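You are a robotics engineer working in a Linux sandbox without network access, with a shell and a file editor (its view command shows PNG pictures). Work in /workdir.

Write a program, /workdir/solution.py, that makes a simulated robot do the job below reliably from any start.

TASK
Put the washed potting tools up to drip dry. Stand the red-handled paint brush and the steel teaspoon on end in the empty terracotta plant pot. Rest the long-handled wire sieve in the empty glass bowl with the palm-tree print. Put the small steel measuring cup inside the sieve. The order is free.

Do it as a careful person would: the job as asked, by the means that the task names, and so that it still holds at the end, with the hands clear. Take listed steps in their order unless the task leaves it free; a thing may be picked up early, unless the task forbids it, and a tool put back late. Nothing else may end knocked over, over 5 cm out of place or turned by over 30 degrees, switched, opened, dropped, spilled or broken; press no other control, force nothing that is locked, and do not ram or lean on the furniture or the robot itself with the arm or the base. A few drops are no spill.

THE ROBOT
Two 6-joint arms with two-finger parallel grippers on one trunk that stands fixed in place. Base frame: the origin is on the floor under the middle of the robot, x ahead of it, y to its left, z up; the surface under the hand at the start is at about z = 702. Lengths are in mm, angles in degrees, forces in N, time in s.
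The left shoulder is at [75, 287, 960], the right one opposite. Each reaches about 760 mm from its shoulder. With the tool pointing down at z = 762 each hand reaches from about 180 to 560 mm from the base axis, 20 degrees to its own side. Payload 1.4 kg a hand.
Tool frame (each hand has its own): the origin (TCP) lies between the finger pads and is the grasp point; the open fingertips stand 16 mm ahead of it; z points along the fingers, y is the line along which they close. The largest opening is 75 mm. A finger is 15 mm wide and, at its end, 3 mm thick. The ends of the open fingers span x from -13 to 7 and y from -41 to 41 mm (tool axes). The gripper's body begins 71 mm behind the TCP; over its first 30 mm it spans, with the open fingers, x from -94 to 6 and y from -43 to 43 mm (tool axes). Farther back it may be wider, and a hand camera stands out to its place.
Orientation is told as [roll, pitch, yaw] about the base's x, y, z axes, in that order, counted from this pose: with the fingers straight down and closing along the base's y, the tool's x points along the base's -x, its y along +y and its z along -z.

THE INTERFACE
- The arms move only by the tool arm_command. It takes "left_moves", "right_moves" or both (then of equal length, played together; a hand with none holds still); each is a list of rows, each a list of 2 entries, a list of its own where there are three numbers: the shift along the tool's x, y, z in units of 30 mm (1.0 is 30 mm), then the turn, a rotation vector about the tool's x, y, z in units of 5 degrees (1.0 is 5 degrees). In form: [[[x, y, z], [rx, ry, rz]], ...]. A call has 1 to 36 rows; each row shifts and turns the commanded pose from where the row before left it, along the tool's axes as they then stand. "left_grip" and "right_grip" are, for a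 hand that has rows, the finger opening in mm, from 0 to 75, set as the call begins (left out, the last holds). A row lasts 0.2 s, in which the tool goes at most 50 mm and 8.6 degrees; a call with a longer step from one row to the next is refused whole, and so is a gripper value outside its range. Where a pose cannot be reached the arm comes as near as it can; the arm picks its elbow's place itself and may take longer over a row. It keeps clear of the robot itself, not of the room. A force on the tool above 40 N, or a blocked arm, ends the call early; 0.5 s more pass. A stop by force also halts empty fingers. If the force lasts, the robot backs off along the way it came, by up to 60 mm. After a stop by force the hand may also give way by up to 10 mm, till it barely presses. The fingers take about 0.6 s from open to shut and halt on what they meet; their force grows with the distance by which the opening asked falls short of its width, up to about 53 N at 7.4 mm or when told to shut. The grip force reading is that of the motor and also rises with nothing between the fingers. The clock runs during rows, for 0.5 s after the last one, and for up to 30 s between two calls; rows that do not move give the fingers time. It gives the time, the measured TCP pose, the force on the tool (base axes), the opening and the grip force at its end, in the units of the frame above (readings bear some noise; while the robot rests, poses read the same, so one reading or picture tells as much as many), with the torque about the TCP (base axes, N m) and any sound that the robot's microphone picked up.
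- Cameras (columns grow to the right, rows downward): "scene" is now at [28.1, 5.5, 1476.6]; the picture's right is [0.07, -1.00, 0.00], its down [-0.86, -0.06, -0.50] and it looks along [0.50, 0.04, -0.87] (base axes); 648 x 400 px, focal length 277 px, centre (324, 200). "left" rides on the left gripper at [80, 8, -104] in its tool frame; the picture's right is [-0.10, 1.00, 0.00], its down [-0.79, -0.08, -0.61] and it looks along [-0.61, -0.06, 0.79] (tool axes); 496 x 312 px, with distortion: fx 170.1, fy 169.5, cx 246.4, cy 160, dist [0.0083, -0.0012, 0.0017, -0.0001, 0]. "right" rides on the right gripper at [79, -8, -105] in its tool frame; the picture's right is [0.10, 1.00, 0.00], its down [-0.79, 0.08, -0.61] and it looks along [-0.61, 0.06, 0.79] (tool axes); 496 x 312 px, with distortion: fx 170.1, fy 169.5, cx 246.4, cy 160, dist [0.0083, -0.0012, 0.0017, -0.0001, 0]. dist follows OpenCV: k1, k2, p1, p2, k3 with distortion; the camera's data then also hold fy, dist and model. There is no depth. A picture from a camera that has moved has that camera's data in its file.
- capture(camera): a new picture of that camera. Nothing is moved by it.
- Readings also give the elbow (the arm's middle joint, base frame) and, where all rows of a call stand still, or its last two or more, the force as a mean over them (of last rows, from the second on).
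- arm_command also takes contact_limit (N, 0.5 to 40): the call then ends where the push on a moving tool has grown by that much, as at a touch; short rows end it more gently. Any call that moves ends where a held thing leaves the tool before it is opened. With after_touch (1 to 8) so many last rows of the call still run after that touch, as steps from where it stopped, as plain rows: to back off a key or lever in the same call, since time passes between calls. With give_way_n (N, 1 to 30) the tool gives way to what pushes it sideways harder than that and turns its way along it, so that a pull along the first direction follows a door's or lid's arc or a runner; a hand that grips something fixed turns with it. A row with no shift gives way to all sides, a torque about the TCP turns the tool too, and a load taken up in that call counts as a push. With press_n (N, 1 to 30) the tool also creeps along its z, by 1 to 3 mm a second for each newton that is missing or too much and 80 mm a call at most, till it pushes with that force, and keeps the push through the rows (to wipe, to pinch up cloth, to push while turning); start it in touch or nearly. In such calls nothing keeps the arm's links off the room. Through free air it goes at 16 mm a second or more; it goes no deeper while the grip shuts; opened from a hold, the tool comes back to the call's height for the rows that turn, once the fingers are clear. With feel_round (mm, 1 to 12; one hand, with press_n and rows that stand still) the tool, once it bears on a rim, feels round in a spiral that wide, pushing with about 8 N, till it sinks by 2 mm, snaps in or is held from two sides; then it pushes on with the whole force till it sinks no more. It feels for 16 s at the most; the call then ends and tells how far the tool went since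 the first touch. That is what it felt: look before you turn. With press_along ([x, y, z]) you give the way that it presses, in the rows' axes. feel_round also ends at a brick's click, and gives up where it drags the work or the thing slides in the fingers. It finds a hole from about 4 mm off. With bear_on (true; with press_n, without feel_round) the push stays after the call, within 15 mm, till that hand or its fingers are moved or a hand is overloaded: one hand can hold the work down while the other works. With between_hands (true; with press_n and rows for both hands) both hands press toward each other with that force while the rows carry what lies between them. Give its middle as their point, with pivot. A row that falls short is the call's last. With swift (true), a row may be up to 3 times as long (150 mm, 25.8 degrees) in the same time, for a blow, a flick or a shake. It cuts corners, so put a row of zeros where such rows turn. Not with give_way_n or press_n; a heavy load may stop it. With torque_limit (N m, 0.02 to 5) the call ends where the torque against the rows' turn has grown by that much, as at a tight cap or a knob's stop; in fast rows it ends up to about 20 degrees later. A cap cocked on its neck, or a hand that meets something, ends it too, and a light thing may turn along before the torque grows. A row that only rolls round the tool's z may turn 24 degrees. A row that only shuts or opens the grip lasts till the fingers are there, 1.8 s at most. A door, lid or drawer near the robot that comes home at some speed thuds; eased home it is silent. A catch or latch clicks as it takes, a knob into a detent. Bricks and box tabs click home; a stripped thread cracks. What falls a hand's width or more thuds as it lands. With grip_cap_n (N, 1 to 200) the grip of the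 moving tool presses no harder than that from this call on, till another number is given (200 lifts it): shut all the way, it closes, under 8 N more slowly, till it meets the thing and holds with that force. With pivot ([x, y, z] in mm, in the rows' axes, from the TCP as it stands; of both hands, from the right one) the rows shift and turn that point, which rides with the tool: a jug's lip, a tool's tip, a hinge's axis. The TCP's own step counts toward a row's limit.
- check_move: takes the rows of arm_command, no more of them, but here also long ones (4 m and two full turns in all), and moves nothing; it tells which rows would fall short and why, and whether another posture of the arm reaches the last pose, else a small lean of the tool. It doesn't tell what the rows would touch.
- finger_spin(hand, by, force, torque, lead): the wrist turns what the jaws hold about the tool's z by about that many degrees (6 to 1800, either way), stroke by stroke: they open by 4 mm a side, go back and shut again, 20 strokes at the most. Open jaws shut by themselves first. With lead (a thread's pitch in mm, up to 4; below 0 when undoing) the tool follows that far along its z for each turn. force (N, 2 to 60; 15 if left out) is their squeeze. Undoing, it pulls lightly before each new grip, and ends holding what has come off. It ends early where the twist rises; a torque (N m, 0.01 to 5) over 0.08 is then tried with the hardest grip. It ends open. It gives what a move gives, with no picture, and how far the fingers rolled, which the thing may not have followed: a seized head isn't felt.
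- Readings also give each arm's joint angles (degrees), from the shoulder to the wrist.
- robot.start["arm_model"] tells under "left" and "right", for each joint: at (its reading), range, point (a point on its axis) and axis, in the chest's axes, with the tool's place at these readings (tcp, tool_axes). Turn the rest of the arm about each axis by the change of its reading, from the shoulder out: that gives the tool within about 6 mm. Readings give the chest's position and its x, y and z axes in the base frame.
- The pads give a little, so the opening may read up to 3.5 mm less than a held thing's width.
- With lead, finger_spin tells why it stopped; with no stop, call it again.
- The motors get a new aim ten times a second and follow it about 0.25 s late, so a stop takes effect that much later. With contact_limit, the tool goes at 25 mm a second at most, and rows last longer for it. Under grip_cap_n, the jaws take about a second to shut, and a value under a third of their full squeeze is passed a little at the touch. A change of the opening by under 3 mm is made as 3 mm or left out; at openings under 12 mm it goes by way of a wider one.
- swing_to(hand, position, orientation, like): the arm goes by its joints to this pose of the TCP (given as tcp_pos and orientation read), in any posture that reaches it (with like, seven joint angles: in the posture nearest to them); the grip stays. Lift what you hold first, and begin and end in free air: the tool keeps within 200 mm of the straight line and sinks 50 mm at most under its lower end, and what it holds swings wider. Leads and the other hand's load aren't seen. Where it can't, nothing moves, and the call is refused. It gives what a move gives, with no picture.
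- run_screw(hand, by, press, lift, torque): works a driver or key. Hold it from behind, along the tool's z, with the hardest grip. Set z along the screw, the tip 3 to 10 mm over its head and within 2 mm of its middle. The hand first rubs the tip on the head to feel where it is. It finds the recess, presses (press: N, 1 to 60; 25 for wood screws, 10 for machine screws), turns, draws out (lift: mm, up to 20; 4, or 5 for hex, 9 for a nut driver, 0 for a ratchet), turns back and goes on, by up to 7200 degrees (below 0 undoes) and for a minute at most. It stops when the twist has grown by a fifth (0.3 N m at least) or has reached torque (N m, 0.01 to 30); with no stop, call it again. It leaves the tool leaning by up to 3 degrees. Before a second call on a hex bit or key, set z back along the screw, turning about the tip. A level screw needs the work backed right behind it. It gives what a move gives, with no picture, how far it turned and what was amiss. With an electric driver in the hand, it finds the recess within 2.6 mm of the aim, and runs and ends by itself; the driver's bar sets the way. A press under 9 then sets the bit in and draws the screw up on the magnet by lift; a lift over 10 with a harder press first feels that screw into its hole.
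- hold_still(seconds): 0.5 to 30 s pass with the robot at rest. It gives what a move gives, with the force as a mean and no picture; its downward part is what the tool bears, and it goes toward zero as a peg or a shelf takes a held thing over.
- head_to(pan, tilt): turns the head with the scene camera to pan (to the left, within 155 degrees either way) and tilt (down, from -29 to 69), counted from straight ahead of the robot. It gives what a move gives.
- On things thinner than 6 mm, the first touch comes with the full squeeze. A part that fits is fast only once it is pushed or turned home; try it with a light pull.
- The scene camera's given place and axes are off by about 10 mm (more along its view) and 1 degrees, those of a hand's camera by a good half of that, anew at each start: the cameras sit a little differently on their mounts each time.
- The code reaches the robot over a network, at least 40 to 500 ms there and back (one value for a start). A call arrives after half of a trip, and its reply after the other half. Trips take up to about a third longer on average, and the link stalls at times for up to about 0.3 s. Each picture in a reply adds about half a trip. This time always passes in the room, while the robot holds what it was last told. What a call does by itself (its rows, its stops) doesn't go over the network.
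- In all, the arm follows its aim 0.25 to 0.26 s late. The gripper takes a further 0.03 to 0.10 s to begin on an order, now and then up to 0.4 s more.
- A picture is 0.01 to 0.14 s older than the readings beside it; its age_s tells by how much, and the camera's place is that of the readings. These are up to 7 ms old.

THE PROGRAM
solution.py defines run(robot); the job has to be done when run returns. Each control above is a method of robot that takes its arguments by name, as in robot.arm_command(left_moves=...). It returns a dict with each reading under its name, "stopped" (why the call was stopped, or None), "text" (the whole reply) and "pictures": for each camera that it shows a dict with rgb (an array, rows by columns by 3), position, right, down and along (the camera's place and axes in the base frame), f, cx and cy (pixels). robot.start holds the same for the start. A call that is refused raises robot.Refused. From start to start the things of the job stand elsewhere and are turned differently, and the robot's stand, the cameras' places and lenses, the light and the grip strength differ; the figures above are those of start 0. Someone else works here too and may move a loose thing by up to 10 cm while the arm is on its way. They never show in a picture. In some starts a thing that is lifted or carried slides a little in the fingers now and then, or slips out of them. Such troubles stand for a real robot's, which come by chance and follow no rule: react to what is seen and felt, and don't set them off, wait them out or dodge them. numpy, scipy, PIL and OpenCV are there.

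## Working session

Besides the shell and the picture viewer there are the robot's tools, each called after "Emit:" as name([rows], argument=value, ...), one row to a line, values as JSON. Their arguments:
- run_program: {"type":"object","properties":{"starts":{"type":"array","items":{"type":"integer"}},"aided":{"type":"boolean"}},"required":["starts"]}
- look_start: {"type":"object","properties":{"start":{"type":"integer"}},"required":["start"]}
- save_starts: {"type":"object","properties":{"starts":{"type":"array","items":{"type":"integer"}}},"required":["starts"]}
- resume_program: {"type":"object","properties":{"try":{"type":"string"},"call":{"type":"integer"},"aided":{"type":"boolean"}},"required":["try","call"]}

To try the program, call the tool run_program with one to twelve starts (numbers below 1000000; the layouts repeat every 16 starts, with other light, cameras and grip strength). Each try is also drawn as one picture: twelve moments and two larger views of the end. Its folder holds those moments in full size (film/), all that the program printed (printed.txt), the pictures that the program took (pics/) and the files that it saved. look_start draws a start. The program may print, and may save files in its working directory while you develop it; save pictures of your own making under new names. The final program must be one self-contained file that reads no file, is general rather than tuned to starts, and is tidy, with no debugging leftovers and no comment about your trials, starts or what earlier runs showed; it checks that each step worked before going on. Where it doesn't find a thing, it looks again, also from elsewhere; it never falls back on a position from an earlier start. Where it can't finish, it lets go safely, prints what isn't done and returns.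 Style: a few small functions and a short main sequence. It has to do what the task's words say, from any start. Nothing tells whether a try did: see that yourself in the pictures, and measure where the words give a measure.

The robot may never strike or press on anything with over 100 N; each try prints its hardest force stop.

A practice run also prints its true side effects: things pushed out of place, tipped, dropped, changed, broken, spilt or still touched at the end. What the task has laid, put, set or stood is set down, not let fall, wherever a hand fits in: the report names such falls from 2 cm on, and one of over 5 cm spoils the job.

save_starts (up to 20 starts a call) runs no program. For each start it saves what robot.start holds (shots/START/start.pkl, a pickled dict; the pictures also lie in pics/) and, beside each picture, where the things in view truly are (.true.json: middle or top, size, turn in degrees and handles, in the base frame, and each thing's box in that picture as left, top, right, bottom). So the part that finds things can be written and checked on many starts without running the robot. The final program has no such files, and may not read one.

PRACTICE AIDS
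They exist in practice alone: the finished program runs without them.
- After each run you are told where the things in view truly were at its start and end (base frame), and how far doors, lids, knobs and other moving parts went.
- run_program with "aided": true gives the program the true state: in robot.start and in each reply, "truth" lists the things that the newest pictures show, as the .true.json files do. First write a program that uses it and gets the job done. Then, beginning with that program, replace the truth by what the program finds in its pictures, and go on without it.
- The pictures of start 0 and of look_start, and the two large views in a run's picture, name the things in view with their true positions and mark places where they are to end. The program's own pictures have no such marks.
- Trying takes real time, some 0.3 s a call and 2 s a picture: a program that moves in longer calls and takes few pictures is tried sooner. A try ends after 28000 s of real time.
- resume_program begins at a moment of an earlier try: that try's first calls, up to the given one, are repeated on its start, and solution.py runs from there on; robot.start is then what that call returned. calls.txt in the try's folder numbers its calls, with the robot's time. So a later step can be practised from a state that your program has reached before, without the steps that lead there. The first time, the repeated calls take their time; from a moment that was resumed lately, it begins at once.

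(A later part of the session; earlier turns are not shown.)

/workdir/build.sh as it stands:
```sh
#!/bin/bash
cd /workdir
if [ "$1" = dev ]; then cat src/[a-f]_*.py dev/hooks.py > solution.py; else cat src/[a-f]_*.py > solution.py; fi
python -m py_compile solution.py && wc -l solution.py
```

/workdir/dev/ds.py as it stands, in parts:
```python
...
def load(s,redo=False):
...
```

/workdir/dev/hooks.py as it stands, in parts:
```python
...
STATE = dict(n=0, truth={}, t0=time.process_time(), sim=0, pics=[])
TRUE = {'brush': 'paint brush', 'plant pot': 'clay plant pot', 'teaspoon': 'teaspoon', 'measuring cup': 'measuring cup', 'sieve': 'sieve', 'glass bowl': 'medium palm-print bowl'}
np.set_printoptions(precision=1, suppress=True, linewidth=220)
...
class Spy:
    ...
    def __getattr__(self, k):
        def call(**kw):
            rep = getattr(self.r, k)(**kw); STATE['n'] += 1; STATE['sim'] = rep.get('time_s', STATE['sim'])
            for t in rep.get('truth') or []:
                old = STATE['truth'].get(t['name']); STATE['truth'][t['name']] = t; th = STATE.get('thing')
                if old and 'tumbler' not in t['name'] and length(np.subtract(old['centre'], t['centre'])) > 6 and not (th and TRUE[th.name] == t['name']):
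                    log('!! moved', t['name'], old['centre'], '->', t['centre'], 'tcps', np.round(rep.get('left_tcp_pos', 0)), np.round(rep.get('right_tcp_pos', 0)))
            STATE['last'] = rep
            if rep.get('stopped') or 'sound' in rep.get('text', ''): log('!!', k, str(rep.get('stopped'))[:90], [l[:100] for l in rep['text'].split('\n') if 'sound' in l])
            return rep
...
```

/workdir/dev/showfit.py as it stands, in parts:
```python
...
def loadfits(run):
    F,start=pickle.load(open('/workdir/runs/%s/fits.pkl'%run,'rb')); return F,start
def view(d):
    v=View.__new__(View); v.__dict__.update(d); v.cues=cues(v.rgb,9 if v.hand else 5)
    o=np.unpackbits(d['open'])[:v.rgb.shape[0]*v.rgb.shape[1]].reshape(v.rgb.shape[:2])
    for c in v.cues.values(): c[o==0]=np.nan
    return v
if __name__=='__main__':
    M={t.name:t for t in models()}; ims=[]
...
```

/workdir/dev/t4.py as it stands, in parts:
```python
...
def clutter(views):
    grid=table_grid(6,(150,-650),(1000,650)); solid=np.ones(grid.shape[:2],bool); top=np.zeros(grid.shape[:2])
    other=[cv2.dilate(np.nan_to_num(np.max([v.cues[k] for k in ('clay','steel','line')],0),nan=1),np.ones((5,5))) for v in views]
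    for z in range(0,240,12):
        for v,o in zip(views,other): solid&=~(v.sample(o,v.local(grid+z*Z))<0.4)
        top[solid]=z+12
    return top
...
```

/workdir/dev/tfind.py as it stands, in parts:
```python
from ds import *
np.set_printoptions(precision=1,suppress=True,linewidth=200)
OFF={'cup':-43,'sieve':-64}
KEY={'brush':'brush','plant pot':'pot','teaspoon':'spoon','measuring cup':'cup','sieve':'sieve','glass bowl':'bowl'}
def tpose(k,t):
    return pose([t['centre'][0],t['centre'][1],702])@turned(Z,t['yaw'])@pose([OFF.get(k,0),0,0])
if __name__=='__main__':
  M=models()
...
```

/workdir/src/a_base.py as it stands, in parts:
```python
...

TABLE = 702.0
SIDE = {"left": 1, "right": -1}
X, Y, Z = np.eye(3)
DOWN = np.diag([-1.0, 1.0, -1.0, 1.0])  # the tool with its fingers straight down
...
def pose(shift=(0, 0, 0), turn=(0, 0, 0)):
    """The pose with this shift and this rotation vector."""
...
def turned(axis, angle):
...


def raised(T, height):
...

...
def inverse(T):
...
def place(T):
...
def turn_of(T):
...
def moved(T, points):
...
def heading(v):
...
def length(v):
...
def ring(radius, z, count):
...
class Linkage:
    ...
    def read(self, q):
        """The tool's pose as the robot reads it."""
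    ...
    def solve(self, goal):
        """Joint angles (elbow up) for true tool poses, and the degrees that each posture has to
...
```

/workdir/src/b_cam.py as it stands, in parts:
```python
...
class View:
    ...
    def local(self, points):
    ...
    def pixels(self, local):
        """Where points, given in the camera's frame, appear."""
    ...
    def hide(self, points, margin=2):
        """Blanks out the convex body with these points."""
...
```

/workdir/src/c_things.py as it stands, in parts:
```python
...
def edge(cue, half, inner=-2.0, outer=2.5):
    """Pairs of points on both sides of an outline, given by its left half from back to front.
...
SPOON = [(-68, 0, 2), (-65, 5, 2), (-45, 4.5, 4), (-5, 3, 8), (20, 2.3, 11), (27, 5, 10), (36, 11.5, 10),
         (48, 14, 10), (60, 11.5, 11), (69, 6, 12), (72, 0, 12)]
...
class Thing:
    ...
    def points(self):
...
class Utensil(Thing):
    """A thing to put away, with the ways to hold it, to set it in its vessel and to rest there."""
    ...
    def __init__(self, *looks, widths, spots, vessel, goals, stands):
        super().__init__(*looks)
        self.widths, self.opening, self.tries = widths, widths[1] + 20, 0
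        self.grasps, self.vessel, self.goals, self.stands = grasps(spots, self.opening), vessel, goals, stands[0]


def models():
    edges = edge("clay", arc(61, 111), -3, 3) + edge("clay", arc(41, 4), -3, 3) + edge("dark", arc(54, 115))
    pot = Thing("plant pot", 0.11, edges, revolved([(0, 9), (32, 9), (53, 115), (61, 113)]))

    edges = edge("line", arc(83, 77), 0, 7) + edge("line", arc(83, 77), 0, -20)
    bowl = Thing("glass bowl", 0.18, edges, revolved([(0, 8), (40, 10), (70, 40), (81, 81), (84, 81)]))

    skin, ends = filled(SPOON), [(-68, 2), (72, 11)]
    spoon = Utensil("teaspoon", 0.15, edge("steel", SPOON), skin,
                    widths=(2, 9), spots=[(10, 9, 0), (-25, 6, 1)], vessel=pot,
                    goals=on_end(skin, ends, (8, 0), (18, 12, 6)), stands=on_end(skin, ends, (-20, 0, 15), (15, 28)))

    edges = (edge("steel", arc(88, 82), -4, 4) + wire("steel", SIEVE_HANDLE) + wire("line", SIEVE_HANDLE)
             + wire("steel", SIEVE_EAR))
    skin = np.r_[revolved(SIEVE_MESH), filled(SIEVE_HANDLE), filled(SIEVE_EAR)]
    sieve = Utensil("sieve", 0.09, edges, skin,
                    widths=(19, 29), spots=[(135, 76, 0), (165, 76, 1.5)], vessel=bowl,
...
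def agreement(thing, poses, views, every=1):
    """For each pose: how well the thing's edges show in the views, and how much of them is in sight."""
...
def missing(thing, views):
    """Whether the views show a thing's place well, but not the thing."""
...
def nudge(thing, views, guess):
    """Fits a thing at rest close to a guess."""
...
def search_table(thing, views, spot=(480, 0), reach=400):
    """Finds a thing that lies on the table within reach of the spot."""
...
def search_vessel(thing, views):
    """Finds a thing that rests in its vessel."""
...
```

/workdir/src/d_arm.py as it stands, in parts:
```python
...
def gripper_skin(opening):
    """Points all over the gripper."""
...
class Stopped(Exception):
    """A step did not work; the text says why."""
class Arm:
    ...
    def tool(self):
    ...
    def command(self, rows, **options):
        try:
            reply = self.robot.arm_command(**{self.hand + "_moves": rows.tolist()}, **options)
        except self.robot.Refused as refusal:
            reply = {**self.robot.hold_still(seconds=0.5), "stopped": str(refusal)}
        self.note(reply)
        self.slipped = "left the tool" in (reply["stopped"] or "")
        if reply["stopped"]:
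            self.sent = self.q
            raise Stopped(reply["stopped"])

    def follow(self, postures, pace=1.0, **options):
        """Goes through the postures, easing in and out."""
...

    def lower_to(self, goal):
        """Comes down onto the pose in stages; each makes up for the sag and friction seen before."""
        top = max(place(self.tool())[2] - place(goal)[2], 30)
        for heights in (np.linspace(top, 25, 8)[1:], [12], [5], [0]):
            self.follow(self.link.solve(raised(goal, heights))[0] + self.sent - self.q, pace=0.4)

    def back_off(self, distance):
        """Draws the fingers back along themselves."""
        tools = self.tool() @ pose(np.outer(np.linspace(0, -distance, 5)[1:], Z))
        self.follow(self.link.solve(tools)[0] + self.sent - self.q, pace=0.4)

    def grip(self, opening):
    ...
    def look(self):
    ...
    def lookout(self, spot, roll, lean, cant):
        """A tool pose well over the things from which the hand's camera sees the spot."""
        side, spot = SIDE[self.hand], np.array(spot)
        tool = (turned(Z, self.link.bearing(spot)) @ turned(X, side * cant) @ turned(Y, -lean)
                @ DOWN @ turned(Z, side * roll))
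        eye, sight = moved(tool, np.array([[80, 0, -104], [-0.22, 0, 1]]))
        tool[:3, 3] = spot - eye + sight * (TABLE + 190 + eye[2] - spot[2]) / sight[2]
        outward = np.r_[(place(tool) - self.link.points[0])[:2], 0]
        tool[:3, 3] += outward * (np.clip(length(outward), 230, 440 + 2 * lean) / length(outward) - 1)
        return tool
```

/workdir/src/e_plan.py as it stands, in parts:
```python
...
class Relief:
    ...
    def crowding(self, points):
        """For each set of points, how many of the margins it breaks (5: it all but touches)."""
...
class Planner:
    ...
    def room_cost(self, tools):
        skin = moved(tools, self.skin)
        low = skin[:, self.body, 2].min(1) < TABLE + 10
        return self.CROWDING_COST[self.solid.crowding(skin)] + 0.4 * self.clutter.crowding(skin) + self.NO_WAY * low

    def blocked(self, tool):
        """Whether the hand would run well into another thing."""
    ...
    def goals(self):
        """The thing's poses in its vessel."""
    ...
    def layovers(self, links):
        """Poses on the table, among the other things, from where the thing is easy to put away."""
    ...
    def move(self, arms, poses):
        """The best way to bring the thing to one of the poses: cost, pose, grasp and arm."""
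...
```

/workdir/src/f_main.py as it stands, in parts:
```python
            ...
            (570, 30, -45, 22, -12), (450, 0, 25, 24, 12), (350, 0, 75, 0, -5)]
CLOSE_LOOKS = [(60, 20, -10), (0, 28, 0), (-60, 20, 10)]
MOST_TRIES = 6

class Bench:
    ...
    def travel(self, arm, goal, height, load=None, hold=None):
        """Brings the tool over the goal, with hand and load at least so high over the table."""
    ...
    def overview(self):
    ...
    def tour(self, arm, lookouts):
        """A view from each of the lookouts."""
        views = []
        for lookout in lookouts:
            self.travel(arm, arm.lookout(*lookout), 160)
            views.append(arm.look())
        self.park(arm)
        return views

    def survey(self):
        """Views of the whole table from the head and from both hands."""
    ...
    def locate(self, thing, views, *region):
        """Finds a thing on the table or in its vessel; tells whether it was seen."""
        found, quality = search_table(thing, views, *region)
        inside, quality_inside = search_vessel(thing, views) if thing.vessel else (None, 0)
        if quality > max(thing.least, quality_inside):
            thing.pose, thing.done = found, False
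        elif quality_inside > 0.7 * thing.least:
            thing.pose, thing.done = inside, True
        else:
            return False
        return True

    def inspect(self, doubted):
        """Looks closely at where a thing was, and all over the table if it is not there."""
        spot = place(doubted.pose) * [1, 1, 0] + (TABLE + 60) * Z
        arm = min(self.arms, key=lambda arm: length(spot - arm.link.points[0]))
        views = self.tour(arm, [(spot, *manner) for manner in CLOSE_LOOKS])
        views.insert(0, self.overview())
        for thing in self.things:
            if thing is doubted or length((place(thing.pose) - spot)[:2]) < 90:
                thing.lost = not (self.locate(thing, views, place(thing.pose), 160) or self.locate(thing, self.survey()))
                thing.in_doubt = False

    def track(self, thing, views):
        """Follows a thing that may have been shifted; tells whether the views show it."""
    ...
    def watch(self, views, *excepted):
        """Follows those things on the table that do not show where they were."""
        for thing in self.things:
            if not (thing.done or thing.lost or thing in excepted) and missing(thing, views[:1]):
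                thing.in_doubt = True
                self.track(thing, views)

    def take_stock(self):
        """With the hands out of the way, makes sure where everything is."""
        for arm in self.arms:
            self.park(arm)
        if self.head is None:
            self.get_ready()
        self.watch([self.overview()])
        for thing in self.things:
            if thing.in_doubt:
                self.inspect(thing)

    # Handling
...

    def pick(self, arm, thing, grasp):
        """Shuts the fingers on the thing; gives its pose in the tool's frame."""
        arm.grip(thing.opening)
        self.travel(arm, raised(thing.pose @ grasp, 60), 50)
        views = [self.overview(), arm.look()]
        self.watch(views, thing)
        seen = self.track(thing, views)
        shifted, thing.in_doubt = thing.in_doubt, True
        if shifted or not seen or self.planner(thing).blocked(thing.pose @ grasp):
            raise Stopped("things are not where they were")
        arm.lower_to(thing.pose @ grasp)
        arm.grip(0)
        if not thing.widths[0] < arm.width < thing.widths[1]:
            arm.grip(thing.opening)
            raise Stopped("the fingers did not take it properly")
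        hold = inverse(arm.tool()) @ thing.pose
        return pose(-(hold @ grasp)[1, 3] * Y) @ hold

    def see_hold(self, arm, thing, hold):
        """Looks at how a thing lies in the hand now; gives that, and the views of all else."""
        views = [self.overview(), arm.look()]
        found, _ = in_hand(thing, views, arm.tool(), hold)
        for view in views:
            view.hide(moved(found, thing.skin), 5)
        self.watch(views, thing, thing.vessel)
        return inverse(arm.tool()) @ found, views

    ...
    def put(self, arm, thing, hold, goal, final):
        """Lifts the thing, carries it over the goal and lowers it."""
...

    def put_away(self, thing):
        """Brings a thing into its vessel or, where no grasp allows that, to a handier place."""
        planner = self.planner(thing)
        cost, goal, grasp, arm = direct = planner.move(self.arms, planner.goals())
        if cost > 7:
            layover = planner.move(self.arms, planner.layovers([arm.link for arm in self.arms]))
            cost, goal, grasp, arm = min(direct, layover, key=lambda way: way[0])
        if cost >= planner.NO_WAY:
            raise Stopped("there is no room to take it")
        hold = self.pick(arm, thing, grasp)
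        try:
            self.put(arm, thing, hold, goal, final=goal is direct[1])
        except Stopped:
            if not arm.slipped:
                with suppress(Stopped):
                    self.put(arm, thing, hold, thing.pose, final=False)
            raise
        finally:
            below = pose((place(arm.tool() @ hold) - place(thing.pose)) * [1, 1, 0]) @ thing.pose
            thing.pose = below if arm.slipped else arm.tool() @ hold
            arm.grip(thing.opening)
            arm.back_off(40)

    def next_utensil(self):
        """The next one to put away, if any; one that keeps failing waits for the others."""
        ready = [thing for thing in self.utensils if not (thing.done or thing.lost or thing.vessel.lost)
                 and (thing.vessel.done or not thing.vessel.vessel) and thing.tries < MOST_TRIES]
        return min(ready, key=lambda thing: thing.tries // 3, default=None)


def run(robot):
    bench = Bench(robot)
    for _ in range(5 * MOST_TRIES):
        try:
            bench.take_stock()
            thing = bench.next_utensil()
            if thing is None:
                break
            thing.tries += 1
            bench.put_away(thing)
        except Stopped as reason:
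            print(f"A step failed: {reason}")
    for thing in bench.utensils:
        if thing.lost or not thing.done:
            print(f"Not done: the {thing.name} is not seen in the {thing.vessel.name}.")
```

View /tmp/m.png

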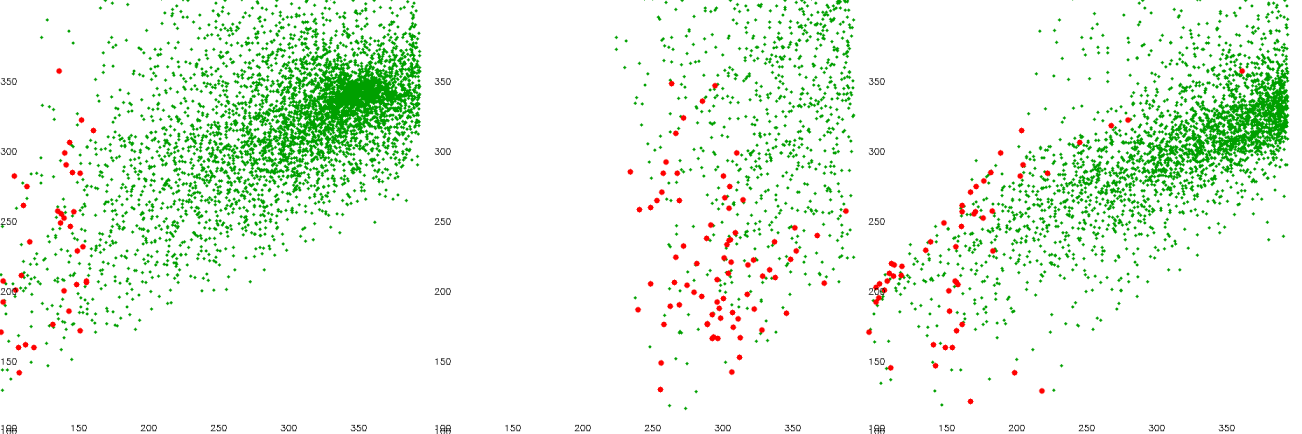

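```bash
cd /workdir/dev; cat > spoonpot.py <<'EOF'
from showfit import *
def cases(runs):
    for run in runs:
        F,start=loadfits(run); pot=None
        for label,name,r,vs,a,truth in F:
            if name=='plant pot' and label=='table': pot=r[0]
            if label=='vessel' and name=='teaspoon' and len(vs)==4:
                t=truth['teaspoon']; 
                yield run,pot,vs,t,r,truth['paint brush']['centre'][2]>780,truth['clay plant pot']
if __name__=='__main__':
    rows=[]
    for run,pot,vs,t,r,br,_ in cases(['007_start%d'%s for s in (0,9,13,14,12)]):
        if t['centre'][2]<750 or (br and len(rows)%2): continue
        row=[]
        for d in vs:
            v=view(d); pts=moved(pot,ring(62,115,16)); c=np.array(v.pixels(v.local(pts))).T; mid=(c.min(0)+c.max(0))/2; k=170/((c.max(0)-c.min(0)).max()*1.4)
            A=np.array([[k,0,85-k*mid[0]],[0,k,85-k*mid[1]]]); row.append(cv2.warpAffine(v.rgb,A,(170,170),flags=cv2.INTER_CUBIC))
        cv2.putText(row[0],'%s %.2f'%(run[4:],r[1]),(2,12),0,.4,(255,255,0)); rows.append(np.hstack(row))
    rows=rows[:8]; cv2.imwrite('/tmp/m.png',np.vstack([np.hstack(rows[i:i+2]) for i in range(0,len(rows)-1,2)])[...,::-1])
EOF
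python spoonpot.py
```

```text
(no output)
```

View /tmp/m.png

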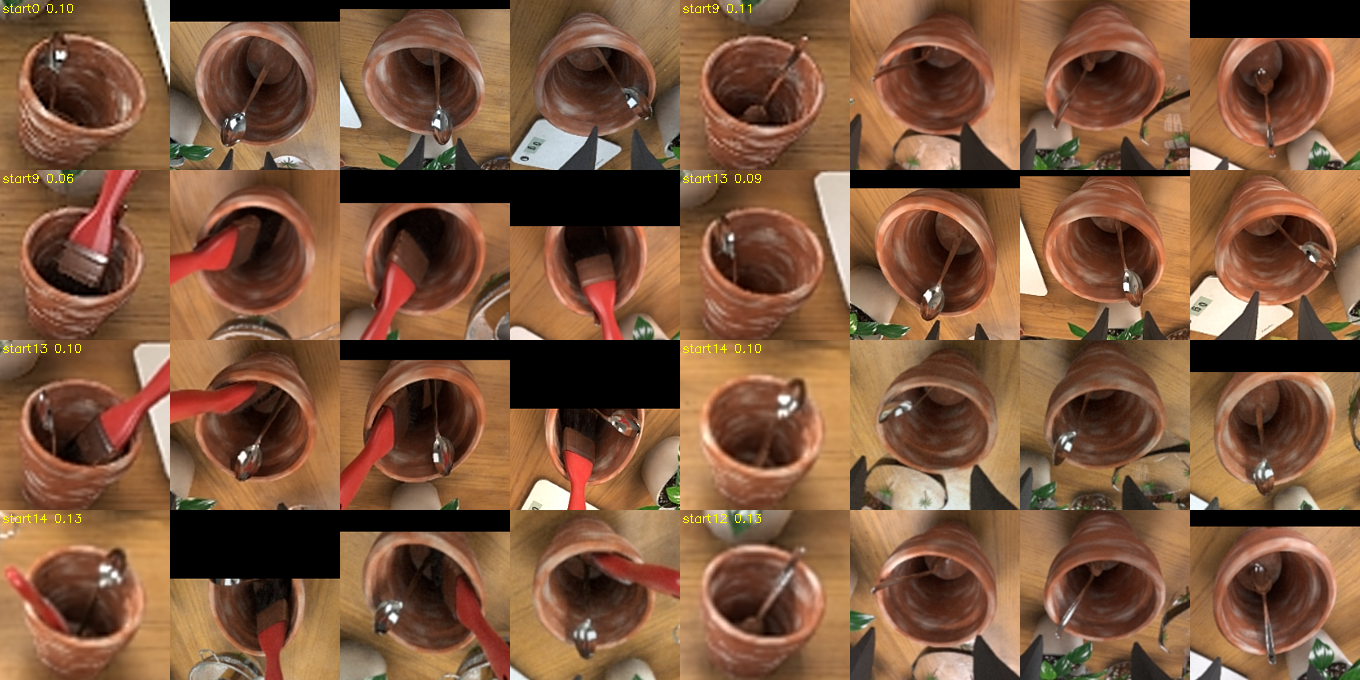

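```bash
cd /workdir/dev; cat > spoonpot2.py <<'EOF'
from spoonpot import *
M=models(); sp=M[2]
E={'steel':edge('steel',SPOON),'line':edge('line',SPOON,-3,5),'both':edge('steel',SPOON)+edge('line',SPOON,-3,5),'line2':edge('line',SPOON,-2,7)}
for run,pot,vs,t,r,br,tp in cases(['007_start%d'%s for s in map(int,sys.argv[1:])]):
    if t['centre'][2]<750: continue
    M[0].pose=pot; g=place(pot)-tp['centre']; g[2]=0; line=run[4:]+(' +br' if br else '    ')
    views=[view(d) for d in vs]; fits={}
    for k,e in E.items():
        sp.edges=e; P,q=search_vessel(sp,views); fits[k]=P; line+=' | %s %.2f e%2.0f'%(k,q,length(moved(P,np.array([[2,0,7.]]))[0]-g-t['centre']))
    if not br:
        for v in views: v.hide(moved(fits['both'],sp.skin),4)
        line+='  absent'
        for k,e in E.items(): sp.edges=e; line+=' %.2f'%search_vessel(sp,views)[1]
    print(line)
EOF
(python spoonpot2.py 0 9 13 > /tmp/a.txt & python spoonpot2.py 14 12 8; wait; cat /tmp/a.txt)
```

```text
start14     | steel 0.10 e66 | line 0.30 e 9 | both 0.17 e 4 | line2 0.31 e12  absent 0.13 0.21 0.13 0.22
start14 +br | steel 0.13 e63 | line 0.33 e 4 | both 0.20 e 4 | line2 0.35 e 4
start12     | steel 0.13 e 4 | line 0.40 e 6 | both 0.26 e 5 | line2 0.40 e 5  absent 0.12 0.27 0.13 0.25
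start12 +br | steel 0.16 e54 | line 0.35 e 9 | both 0.17 e57 | line2 0.39 e 7
start8     | steel 0.14 e 8 | line 0.33 e11 | both 0.22 e 2 | line2 0.33 e 7  absent 0.15 0.39 0.21 0.27
start8 +br | steel 0.14 e57 | line 0.37 e41 | both 0.17 e40 | line2 0.39 e41
start0     | steel 0.10 e48 | line 0.35 e 7 | both 0.22 e 7 | line2 0.40 e 6  absent 0.10 0.14 0.11 0.19
start0 +br | steel 0.11 e58 | line 0.26 e40 | both 0.14 e41 | line2 0.25 e38
start9     | steel 0.11 e49 | line 0.36 e 4 | both 0.20 e 3 | line2 0.36 e 4  absent 0.10 0.26 0.14 0.24
start9 +br | steel 0.06 e38 | line 0.26 e51 | both 0.15 e46 | line2 0.25 e14
start13     | steel 0.09 e 5 | line 0.39 e 9 | both 0.22 e 7 | line2 0.39 e11  absent 0.09 0.16 0.10 0.15
start13 +br | steel 0.10 e10 | line 0.35 e55 | both 0.18 e12 | line2 0.34 e52
```

```bash
cd /workdir/dev; cat > spoontab.py <<'EOF'
from tfind import *
M=models(); sp=M[2]
E={'steel':edge('steel',SPOON),'both':edge('steel',SPOON)+edge('line',SPOON,-3,5)}
for s in map(int,sys.argv[1:]):
    views,links,T,tr,start=load(s); vs=views[:-1]; tp=tpose('spoon',T[0]['spoon']); line=str(s)
    M[0].pose=search_table(M[0],vs)[0]; c=search_table(M[4],vs,T[0]['cup']['centre'],100)[0]; g=place(c)-place(tpose('cup',T[0]['cup']))
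    sight=[agreement(M[0],M[0].pose[None],[v])[1][0]/length(place(v.pose)-place(M[0].pose)) for v in vs[1:]]
    near=[vs[0]]+[vs[1+i] for i in np.argsort(sight)[-3:]]
    for k,e in E.items():
        sp.edges=e; P,q=search_table(sp,vs,T[0]['spoon']['centre'],200)
        line+=' | %s %s%3.0f q%.2f head %.2f empty pot %.2f'%(k,(place(P)-place(tp)-g)[:2].round(),(heading(P[:3,0])-T[0]['spoon']['yaw']+180)%360-180,q,agreement(sp,P[None],vs[:1])[0][0],search_vessel(sp,near)[1])
    hidden=vs
    for v in hidden: v.hide(moved(P,sp.skin),4)
    for k,e in E.items(): sp.edges=e; line+=' else %.2f'%search_table(sp,[vs[0]]+vs[4:7],(500,80),250)[1]
    print(line)
EOF
(python spoontab.py 16 17 18 19 20 > /tmp/a.txt & python spoontab.py 21 22 23 24 25; wait; cat /tmp/a.txt)
```

```text
21 | steel [-0. -1.]  0 q0.30 head 0.16 empty pot 0.11 | both [-1. -0.] -0 q0.32 head 0.31 empty pot 0.11 else 0.12 else 0.10
22 | steel [0. 4.]  1 q0.37 head 0.24 empty pot 0.11 | both [0. 4.]  1 q0.42 head 0.41 empty pot 0.15 else 0.11 else 0.13
23 | steel [ 1. -1.]  0 q0.32 head 0.20 empty pot 0.10 | both [ 1. -1.]  0 q0.36 head 0.33 empty pot 0.10 else 0.11 else 0.15
24 | steel [-0. -1.] -1 q0.34 head 0.22 empty pot 0.13 | both [-1. -1.] -1 q0.40 head 0.39 empty pot 0.08 else 0.12 else 0.17
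25 | steel [-1. -1.]  1 q0.36 head 0.23 empty pot 0.10 | both [-1. -1.]  0 q0.43 head 0.43 empty pot 0.10 else 0.15 else 0.19
16 | steel [-0. -3.]  0 q0.35 head 0.19 empty pot 0.10 | both [-0. -2.]  0 q0.43 head 0.37 empty pot 0.09 else 0.10 else 0.14
17 | steel [1. 1.]  0 q0.34 head 0.19 empty pot 0.12 | both [0. 1.]  0 q0.39 head 0.37 empty pot 0.10 else 0.13 else 0.16
18 | steel [ 0. -2.] -0 q0.34 head 0.26 empty pot 0.14 | both [ 0. -1.]  0 q0.41 head 0.41 empty pot 0.10 else 0.14 else 0.11
19 | steel [-0.  1.]  0 q0.36 head 0.22 empty pot 0.11 | both [-0.  1.]  1 q0.41 head 0.39 empty pot 0.12 else 0.11 else 0.14
20 | steel [-1. -2.] -0 q0.35 head 0.19 empty pot 0.13 | both [-1. -2.] -0 q0.42 head 0.34 empty pot 0.09 else 0.15 else 0.22
```

```bash
cd /workdir/dev; cat > t6.py <<'EOF'
from showfit import *
M={t.name:t for t in models()}; th=M['sieve']
F,start=loadfits('007_start8')
A=[f for f in F if f[1]=='sieve' and f[0]=='table' and f[3][0]['n']==145][0]
B=[f for f in F if f[1]=='sieve' and f[0]=='nudge' and f[3][1]['n']==149][0]
views=[view(d) for d in A[3]]
for P in (A[2][0],B[2][0],nudge(th,views,B[2][0])[0]):
    print(place(P@pose(81*Z)),turn_of(turned(Z,-heading(P[:3,0]))@P),[(round(float(s[0]/n[0]),2),round(float(n[0]),2)) for s,n in (agreement(th,P[None],[v]) for v in views)])
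print([d['n'] for d in A[3]])
EOF
python t6.py; python showfit.py 007_start8:145,139,141,143
```

```text
Traceback (most recent call last):
  File "/workdir/dev/t6.py", line 5, in <module>
    B=[f for f in F if f[1]=='sieve' and f[0]=='nudge' and f[3][1]['n']==149][0]
                                                           ~~~~^^^
IndexError: list index out of range
```

View /tmp/m.png

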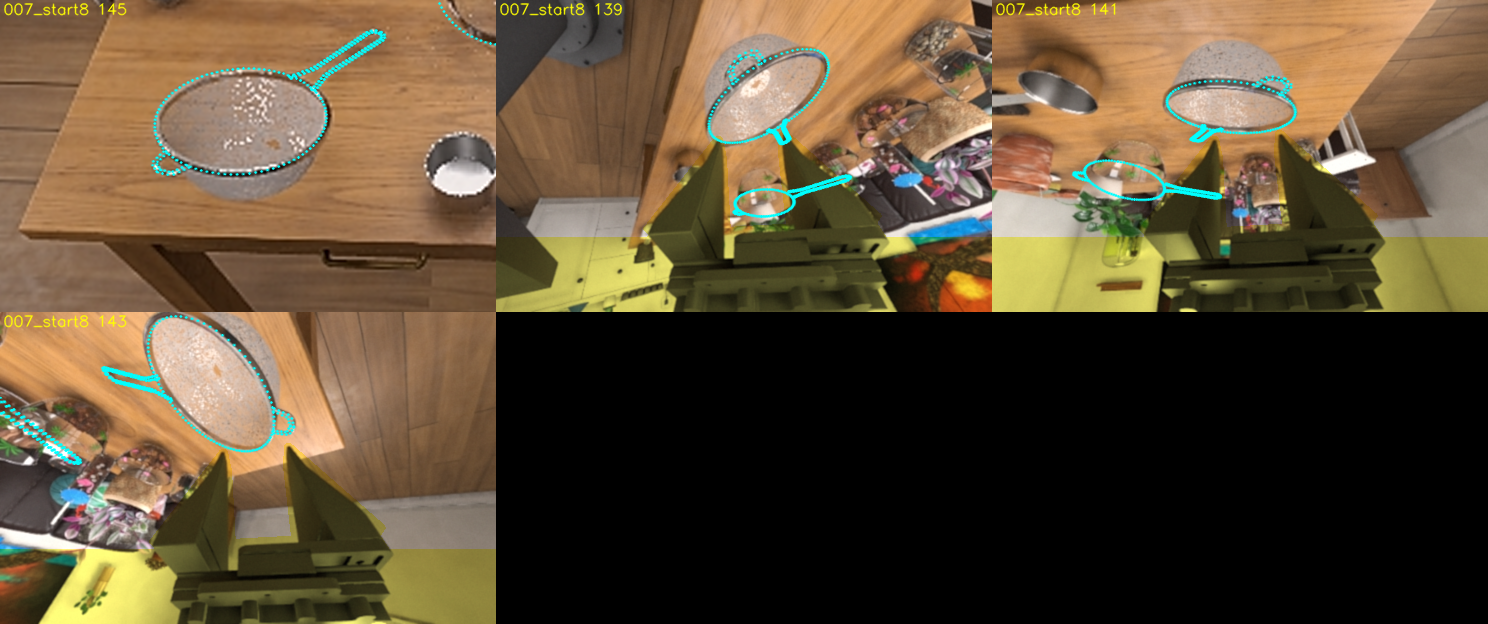

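```bash
cd /workdir; python - <<'EOF'
def sub(f,*pairs):
    s=open(f).read()
    for a,b in pairs:
        assert a in s,(f,a); s=s.replace(a,b)
    open(f,'w').write(s)
sub('src/a_base.py',("TABLE = 702.0\n","TABLE = 702.0\nTRUNK = 185.0  # the gripper has to stay ahead of this to clear the robot's body\n"))
sub('src/c_things.py',('Utensil("teaspoon", 0.15, edge("steel", SPOON), skin,','Utensil("teaspoon", 0.23, edge("steel", SPOON) + edge("line", SPOON, -3, 5), skin,'))
sub('src/d_arm.py',
('''        self.slipped = "left the tool" in (reply["stopped"] or "")
        if reply["stopped"]:
            self.sent = self.q
            raise Stopped(reply["stopped"])
''','''        self.slipped = "left the tool" in (reply["stopped"] or "")
        if reply["stopped"] or "out of reach" in reply["text"]:
            self.sent = self.q
            raise Stopped(reply["stopped"] or "the arm fell short")
'''),
('''    def lower_to(self, goal):
        """Comes down onto the pose in stages; each makes up for the sag and friction seen before."""
''','''    def creep(self, tools):
        """Goes slowly through the poses, making up for the sag and friction that the arm shows now."""
        self.follow(self.link.solve(tools)[0] + np.clip(self.sent - self.q, -5, 5), pace=0.4)

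    def lower_to(self, goal):
        """Comes down onto the pose in ever shorter stages."""
'''),
("            self.follow(self.link.solve(raised(goal, heights))[0] + self.sent - self.q, pace=0.4)\n","            self.creep(raised(goal, heights))\n"),
('''        tools = self.tool() @ pose(np.outer(np.linspace(0, -distance, 5)[1:], Z))
        self.follow(self.link.solve(tools)[0] + self.sent - self.q, pace=0.4)
''','''        self.creep(self.tool() @ pose(np.outer(np.linspace(0, -distance, 5)[1:], Z)))
'''),
('''/ length(outward) - 1)
        return tool''','''/ length(outward) - 1)
        tool[0, 3] += max(TRUNK - moved(tool, gripper_skin(self.width))[:, 0].min(), 0)
        return tool'''))
sub('src/e_plan.py',
('''        low = skin[:, self.body, 2].min(1) < TABLE + 10
        return self.CROWDING_COST[self.solid.crowding(skin)] + 0.4 * self.clutter.crowding(skin) + self.NO_WAY * low
''','''        barred = (skin[:, self.body, 2].min(1) < TABLE + 10) | (skin[..., 0].min(1) < TRUNK)
        return self.CROWDING_COST[self.solid.crowding(skin)] + 0.4 * self.clutter.crowding(skin) + self.NO_WAY * barred
'''))
sub('src/f_main.py',
("CLOSE_LOOKS = [(60, 20, -10), (0, 28, 0), (-60, 20, 10)]\n",""),
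('''            self.travel(arm, arm.lookout(*lookout), 160)
''','''            with suppress(Stopped):
                self.travel(arm, arm.lookout(*lookout), 160)
'''),
('''        inside, quality_inside = search_vessel(thing, views) if thing.vessel else (None, 0)
''','''        near_vessel = thing.vessel and length((place(thing.pose) - place(thing.vessel.pose))[:2]) < 150
        inside, quality_inside = search_vessel(thing, views) if near_vessel else (None, 0)
'''),
("quality_inside > 0.7 * thing.least","quality_inside > 0.13"),
('''        spot = place(doubted.pose) * [1, 1, 0] + (TABLE + 60) * Z
        arm = min(self.arms, key=lambda arm: length(spot - arm.link.points[0]))
        views = self.tour(arm, [(spot, *manner) for manner in CLOSE_LOOKS])
        views.insert(0, self.overview())
        for thing in self.things:
            if thing is doubted or length((place(thing.pose) - spot)[:2]) < 90:
                thing.lost = not (self.locate(thing, views, place(thing.pose), 160) or self.locate(thing, self.survey()))
                thing.in_doubt = False
''','''        spot = (doubted.points().min(0) + doubted.points().max(0)) / 2
        arm = min(self.arms, key=lambda arm: length(spot - arm.link.points[0]))
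        lean = np.clip((length((spot - arm.link.points[0])[:2]) - 380) / 7, 0, 25)
        views = self.tour(arm, [(spot, roll, lean, -roll / 6) for roll in (60, 0, -60)])
        views.insert(0, self.overview())
        for thing in self.things:
            if thing is doubted or length((place(thing.pose) - spot)[:2]) < 90:
                seen = self.locate(thing, views, place(thing.pose), 160)
                if thing is doubted and not (seen or thing.done):
                    seen = self.locate(thing, self.survey())
                    thing.lost = True
                thing.lost &= not seen
        doubted.in_doubt = False
'''),
("if not (thing.done or thing.lost or thing in excepted) and missing","if not (thing.done or thing.lost or thing in excepted) and missing"),
('''        self.watch([self.overview()])
        for thing in self.things:
            if thing.in_doubt:
                self.inspect(thing)
''','''        view = self.overview()
        for thing in reversed(self.things):
            if thing.in_doubt or (not thing.lost and missing(thing, [view])):
                self.inspect(thing)
'''))
sub('dev/hooks.py',("if rep.get('stopped') or 'sound' in rep.get('text', ''):","if rep.get('stopped') or 'sound' in rep.get('text', '') or 'out of reach' in rep.get('text', ''):"),("if 'sound' in l])","if 'sound' in l or 'reach' in l])"))
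EOF
sed -n '/def locate/,/def track/p' src/f_main.py
```

```text
    def locate(self, thing, views, *region):
        """Finds a thing on the table or in its vessel; tells whether it was seen."""
        found, quality = search_table(thing, views, *region)
        near_vessel = thing.vessel and length((place(thing.pose) - place(thing.vessel.pose))[:2]) < 150
        inside, quality_inside = search_vessel(thing, views) if near_vessel else (None, 0)
        if quality > max(thing.least, quality_inside):
            thing.pose, thing.done = found, False
        elif quality_inside > 0.13:
            thing.pose, thing.done = inside, True
        else:
            return False
        return True

    def inspect(self, doubted):
        """Looks closely at where a thing was, and all over the table if it is not there."""
        spot = (doubted.points().min(0) + doubted.points().max(0)) / 2
        arm = min(self.arms, key=lambda arm: length(spot - arm.link.points[0]))
        lean = np.clip((length((spot - arm.link.points[0])[:2]) - 380) / 7, 0, 25)
        views = self.tour(arm, [(spot, roll, lean, -roll / 6) for roll in (60, 0, -60)])
        views.insert(0, self.overview())
        for thing in self.things:
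            if thing is doubted or length((place(thing.pose) - spot)[:2]) < 90:
                seen = self.locate(thing, views, place(thing.pose), 160)
                if thing is doubted and not (seen or thing.done):
                    seen = self.locate(thing, self.survey())
                    thing.lost = True
                thing.lost &= not seen
        doubted.in_doubt = False

    def track(self, thing, views):
```

```bash
cd /workdir; python - <<'EOF'
s=open('src/f_main.py').read()
a=s.index('    def pick(self'); b=s.index('    def see_hold')
s=s[:a]+'''    def plan(self, thing):
        """The pose to bring a thing to, the grasp, the arm, and whether that pose is in its vessel.
        Where no grasp suits both its place and its vessel, it is first laid somewhere handier."""
        planner = self.planner(thing)
        way = direct = planner.move(self.arms, planner.goals())
        if direct[0] > 7:
            layover = planner.move(self.arms, planner.layovers([arm.link for arm in self.arms]))
            way = layover if layover[0] < direct[0] else direct
        if way[0] >= planner.NO_WAY:
            raise Stopped(f"there is no room to take the {thing.name}")
        return *way[1:], way is direct

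    def reach_for(self, arm, thing, grasp):
        """Brings the open fingers round the thing, after a look from close by."""
        arm.grip(thing.opening)
        self.travel(arm, raised(thing.pose @ grasp, 60), 50)
        views = [self.overview(), arm.look()]
        self.watch(views, thing)
        seen = self.track(thing, views)
        shifted, thing.in_doubt = thing.in_doubt, True
        if shifted or not seen or self.planner(thing).blocked(thing.pose @ grasp):
            raise Stopped("things are not where they were")
        arm.lower_to(thing.pose @ grasp)

    def take(self, arm, thing, grasp):
        """Shuts the fingers on the thing; gives its pose in the tool's frame."""
        arm.grip(0)
        if not thing.widths[0] < arm.width < thing.widths[1]:
            raise Stopped(f"the fingers did not take the {thing.name} properly")
        hold = inverse(arm.tool()) @ thing.pose
        return pose(-(hold @ grasp)[1, 3] * Y) @ hold

'''+s[b:]
a=s.index('    def put_away(self'); b=s.index('    def next_utensil')
s=s[:a]+'''    def put_or_return(self, arm, thing, hold, goal, final):
        """Puts the held thing down; if that fails, back where it came from."""
        try:
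            self.put(arm, thing, hold, goal, final)
        except Stopped:
            if not arm.slipped:
                with suppress(Stopped):
                    self.put(arm, thing, hold, thing.pose, final=False)
            raise
        finally:
            below = pose((place(arm.tool() @ hold) - place(thing.pose)) * [1, 1, 0]) @ thing.pose
            thing.pose = below if arm.slipped else arm.tool() @ hold

    def put_away(self, thing):
        """Moves a thing once; taking stock afterwards shows where it has ended."""
        thing.tries += 1
        goal, grasp, arm, final = self.plan(thing)
        try:
            self.reach_for(arm, thing, grasp)
            self.put_or_return(arm, thing, self.take(arm, thing, grasp), goal, final)
        except Stopped:
            thing.distrust(grasp)
            raise
        finally:
            arm.grip(thing.opening)
            arm.back_off(40)

'''+s[b:]
s=s.replace("            thing.tries += 1\n            bench.put_away(thing)","            bench.put_away(thing)")
open('src/f_main.py','w').write(s)
s=open('src/c_things.py').read()
s=s.replace('''vessel, goals, stands[0]
''','''vessel, goals, stands[0]

    def distrust(self, grasp):
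        """Makes a grasp that failed, and those like it, a little dearer."""
        tools, cost = self.grasps
        cost += length(turn_of(inverse(grasp) @ tools)) < 15
''')
open('src/c_things.py','w').write(s)
EOF
./build.sh dev; cd dev; python tplan.py $(seq 0 7) 2>/dev/null > /tmp/a.txt & python tplan.py $(seq 8 15) 2>/dev/null > /tmp/b.txt; wait; cat /tmp/a.txt /tmp/b.txt | sed -E 's/ x *-?[0-9]+ t *-?[0-9]+ c *-?[0-9]+ h *-?[0-9]+ p *[0-9na]+//g'
```

```text
1097 solution.py
 0 |(9) via sp r 8.0[357. -75.] |sp r 2.8 |si l 0.6 |cu r 3.5 |br r 2.0 15.0s
 1 |sp r 5.9 |si l 0.5 |cu r 1.7 |br r 2.3 2.7s
 2 |sp l 4.2 |si l 0.8 |cu r 1.8 |br r 2.2 5.1s
 3 |sp r 5.5 |si l 5.1 |cu r 3.4 |br r 4.6 2.9s
 4 |sp l 5.4 |si l 3.2 |cu r 2.6 |br r 2.9 6.4s
 5 |sp r 3.7 |(inf) via si l 6.2[434. 244.] |si l 1.2 |cu r 3.4 |br r 2.2 7.0s
 6 |sp r 7.8 |si l 3.2 |cu r 2.7 |br r10.9 16.8s
 7 |sp r 5.4 |si l 0.8 |cu r 2.2 |br r 2.2 4.4s
 8 |(32) via sp l12.2[508.  76.] |sp r 4.8 |(inf) via si l 6.2[439. 281.] |si r 1.0 |(inf) via cu r 8.7[452.  19.] |cu l 3.4 |br r 2.5 10.1s
 9 |sp l 5.4 |si l 3.2 |cu l 4.7 |br r 3.5 3.9s
10 |sp r 6.2 |(inf) via si l 6.4[480. 223.] |si l 0.7 |cu r 2.7 |br r 1.2 4.2s
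11 |sp l 6.2 |si l 0.5 |cu r 1.6 |br r 1.7 7.0s
12 |sp l 4.5 |si l 1.0 |cu l 1.7 |(inf) via br r 8.0[ 302. -203.] |br r 2.3 8.3s
13 |(32) via sp l10.2[469.   1.] |sp r 3.8 |(inf) via si l 6.4[480. 223.] |si l 0.7 |cu r 2.7 |br r 1.9 10.2s
14 |(31) via sp l10.0[413. 105.] |sp l 4.6 |si l 0.7 |cu l 2.7 |br r 1.3 14.1s
15 |sp l 4.7 |si l 0.5 |cu r 1.6 |br r 1.4 5.9s
```

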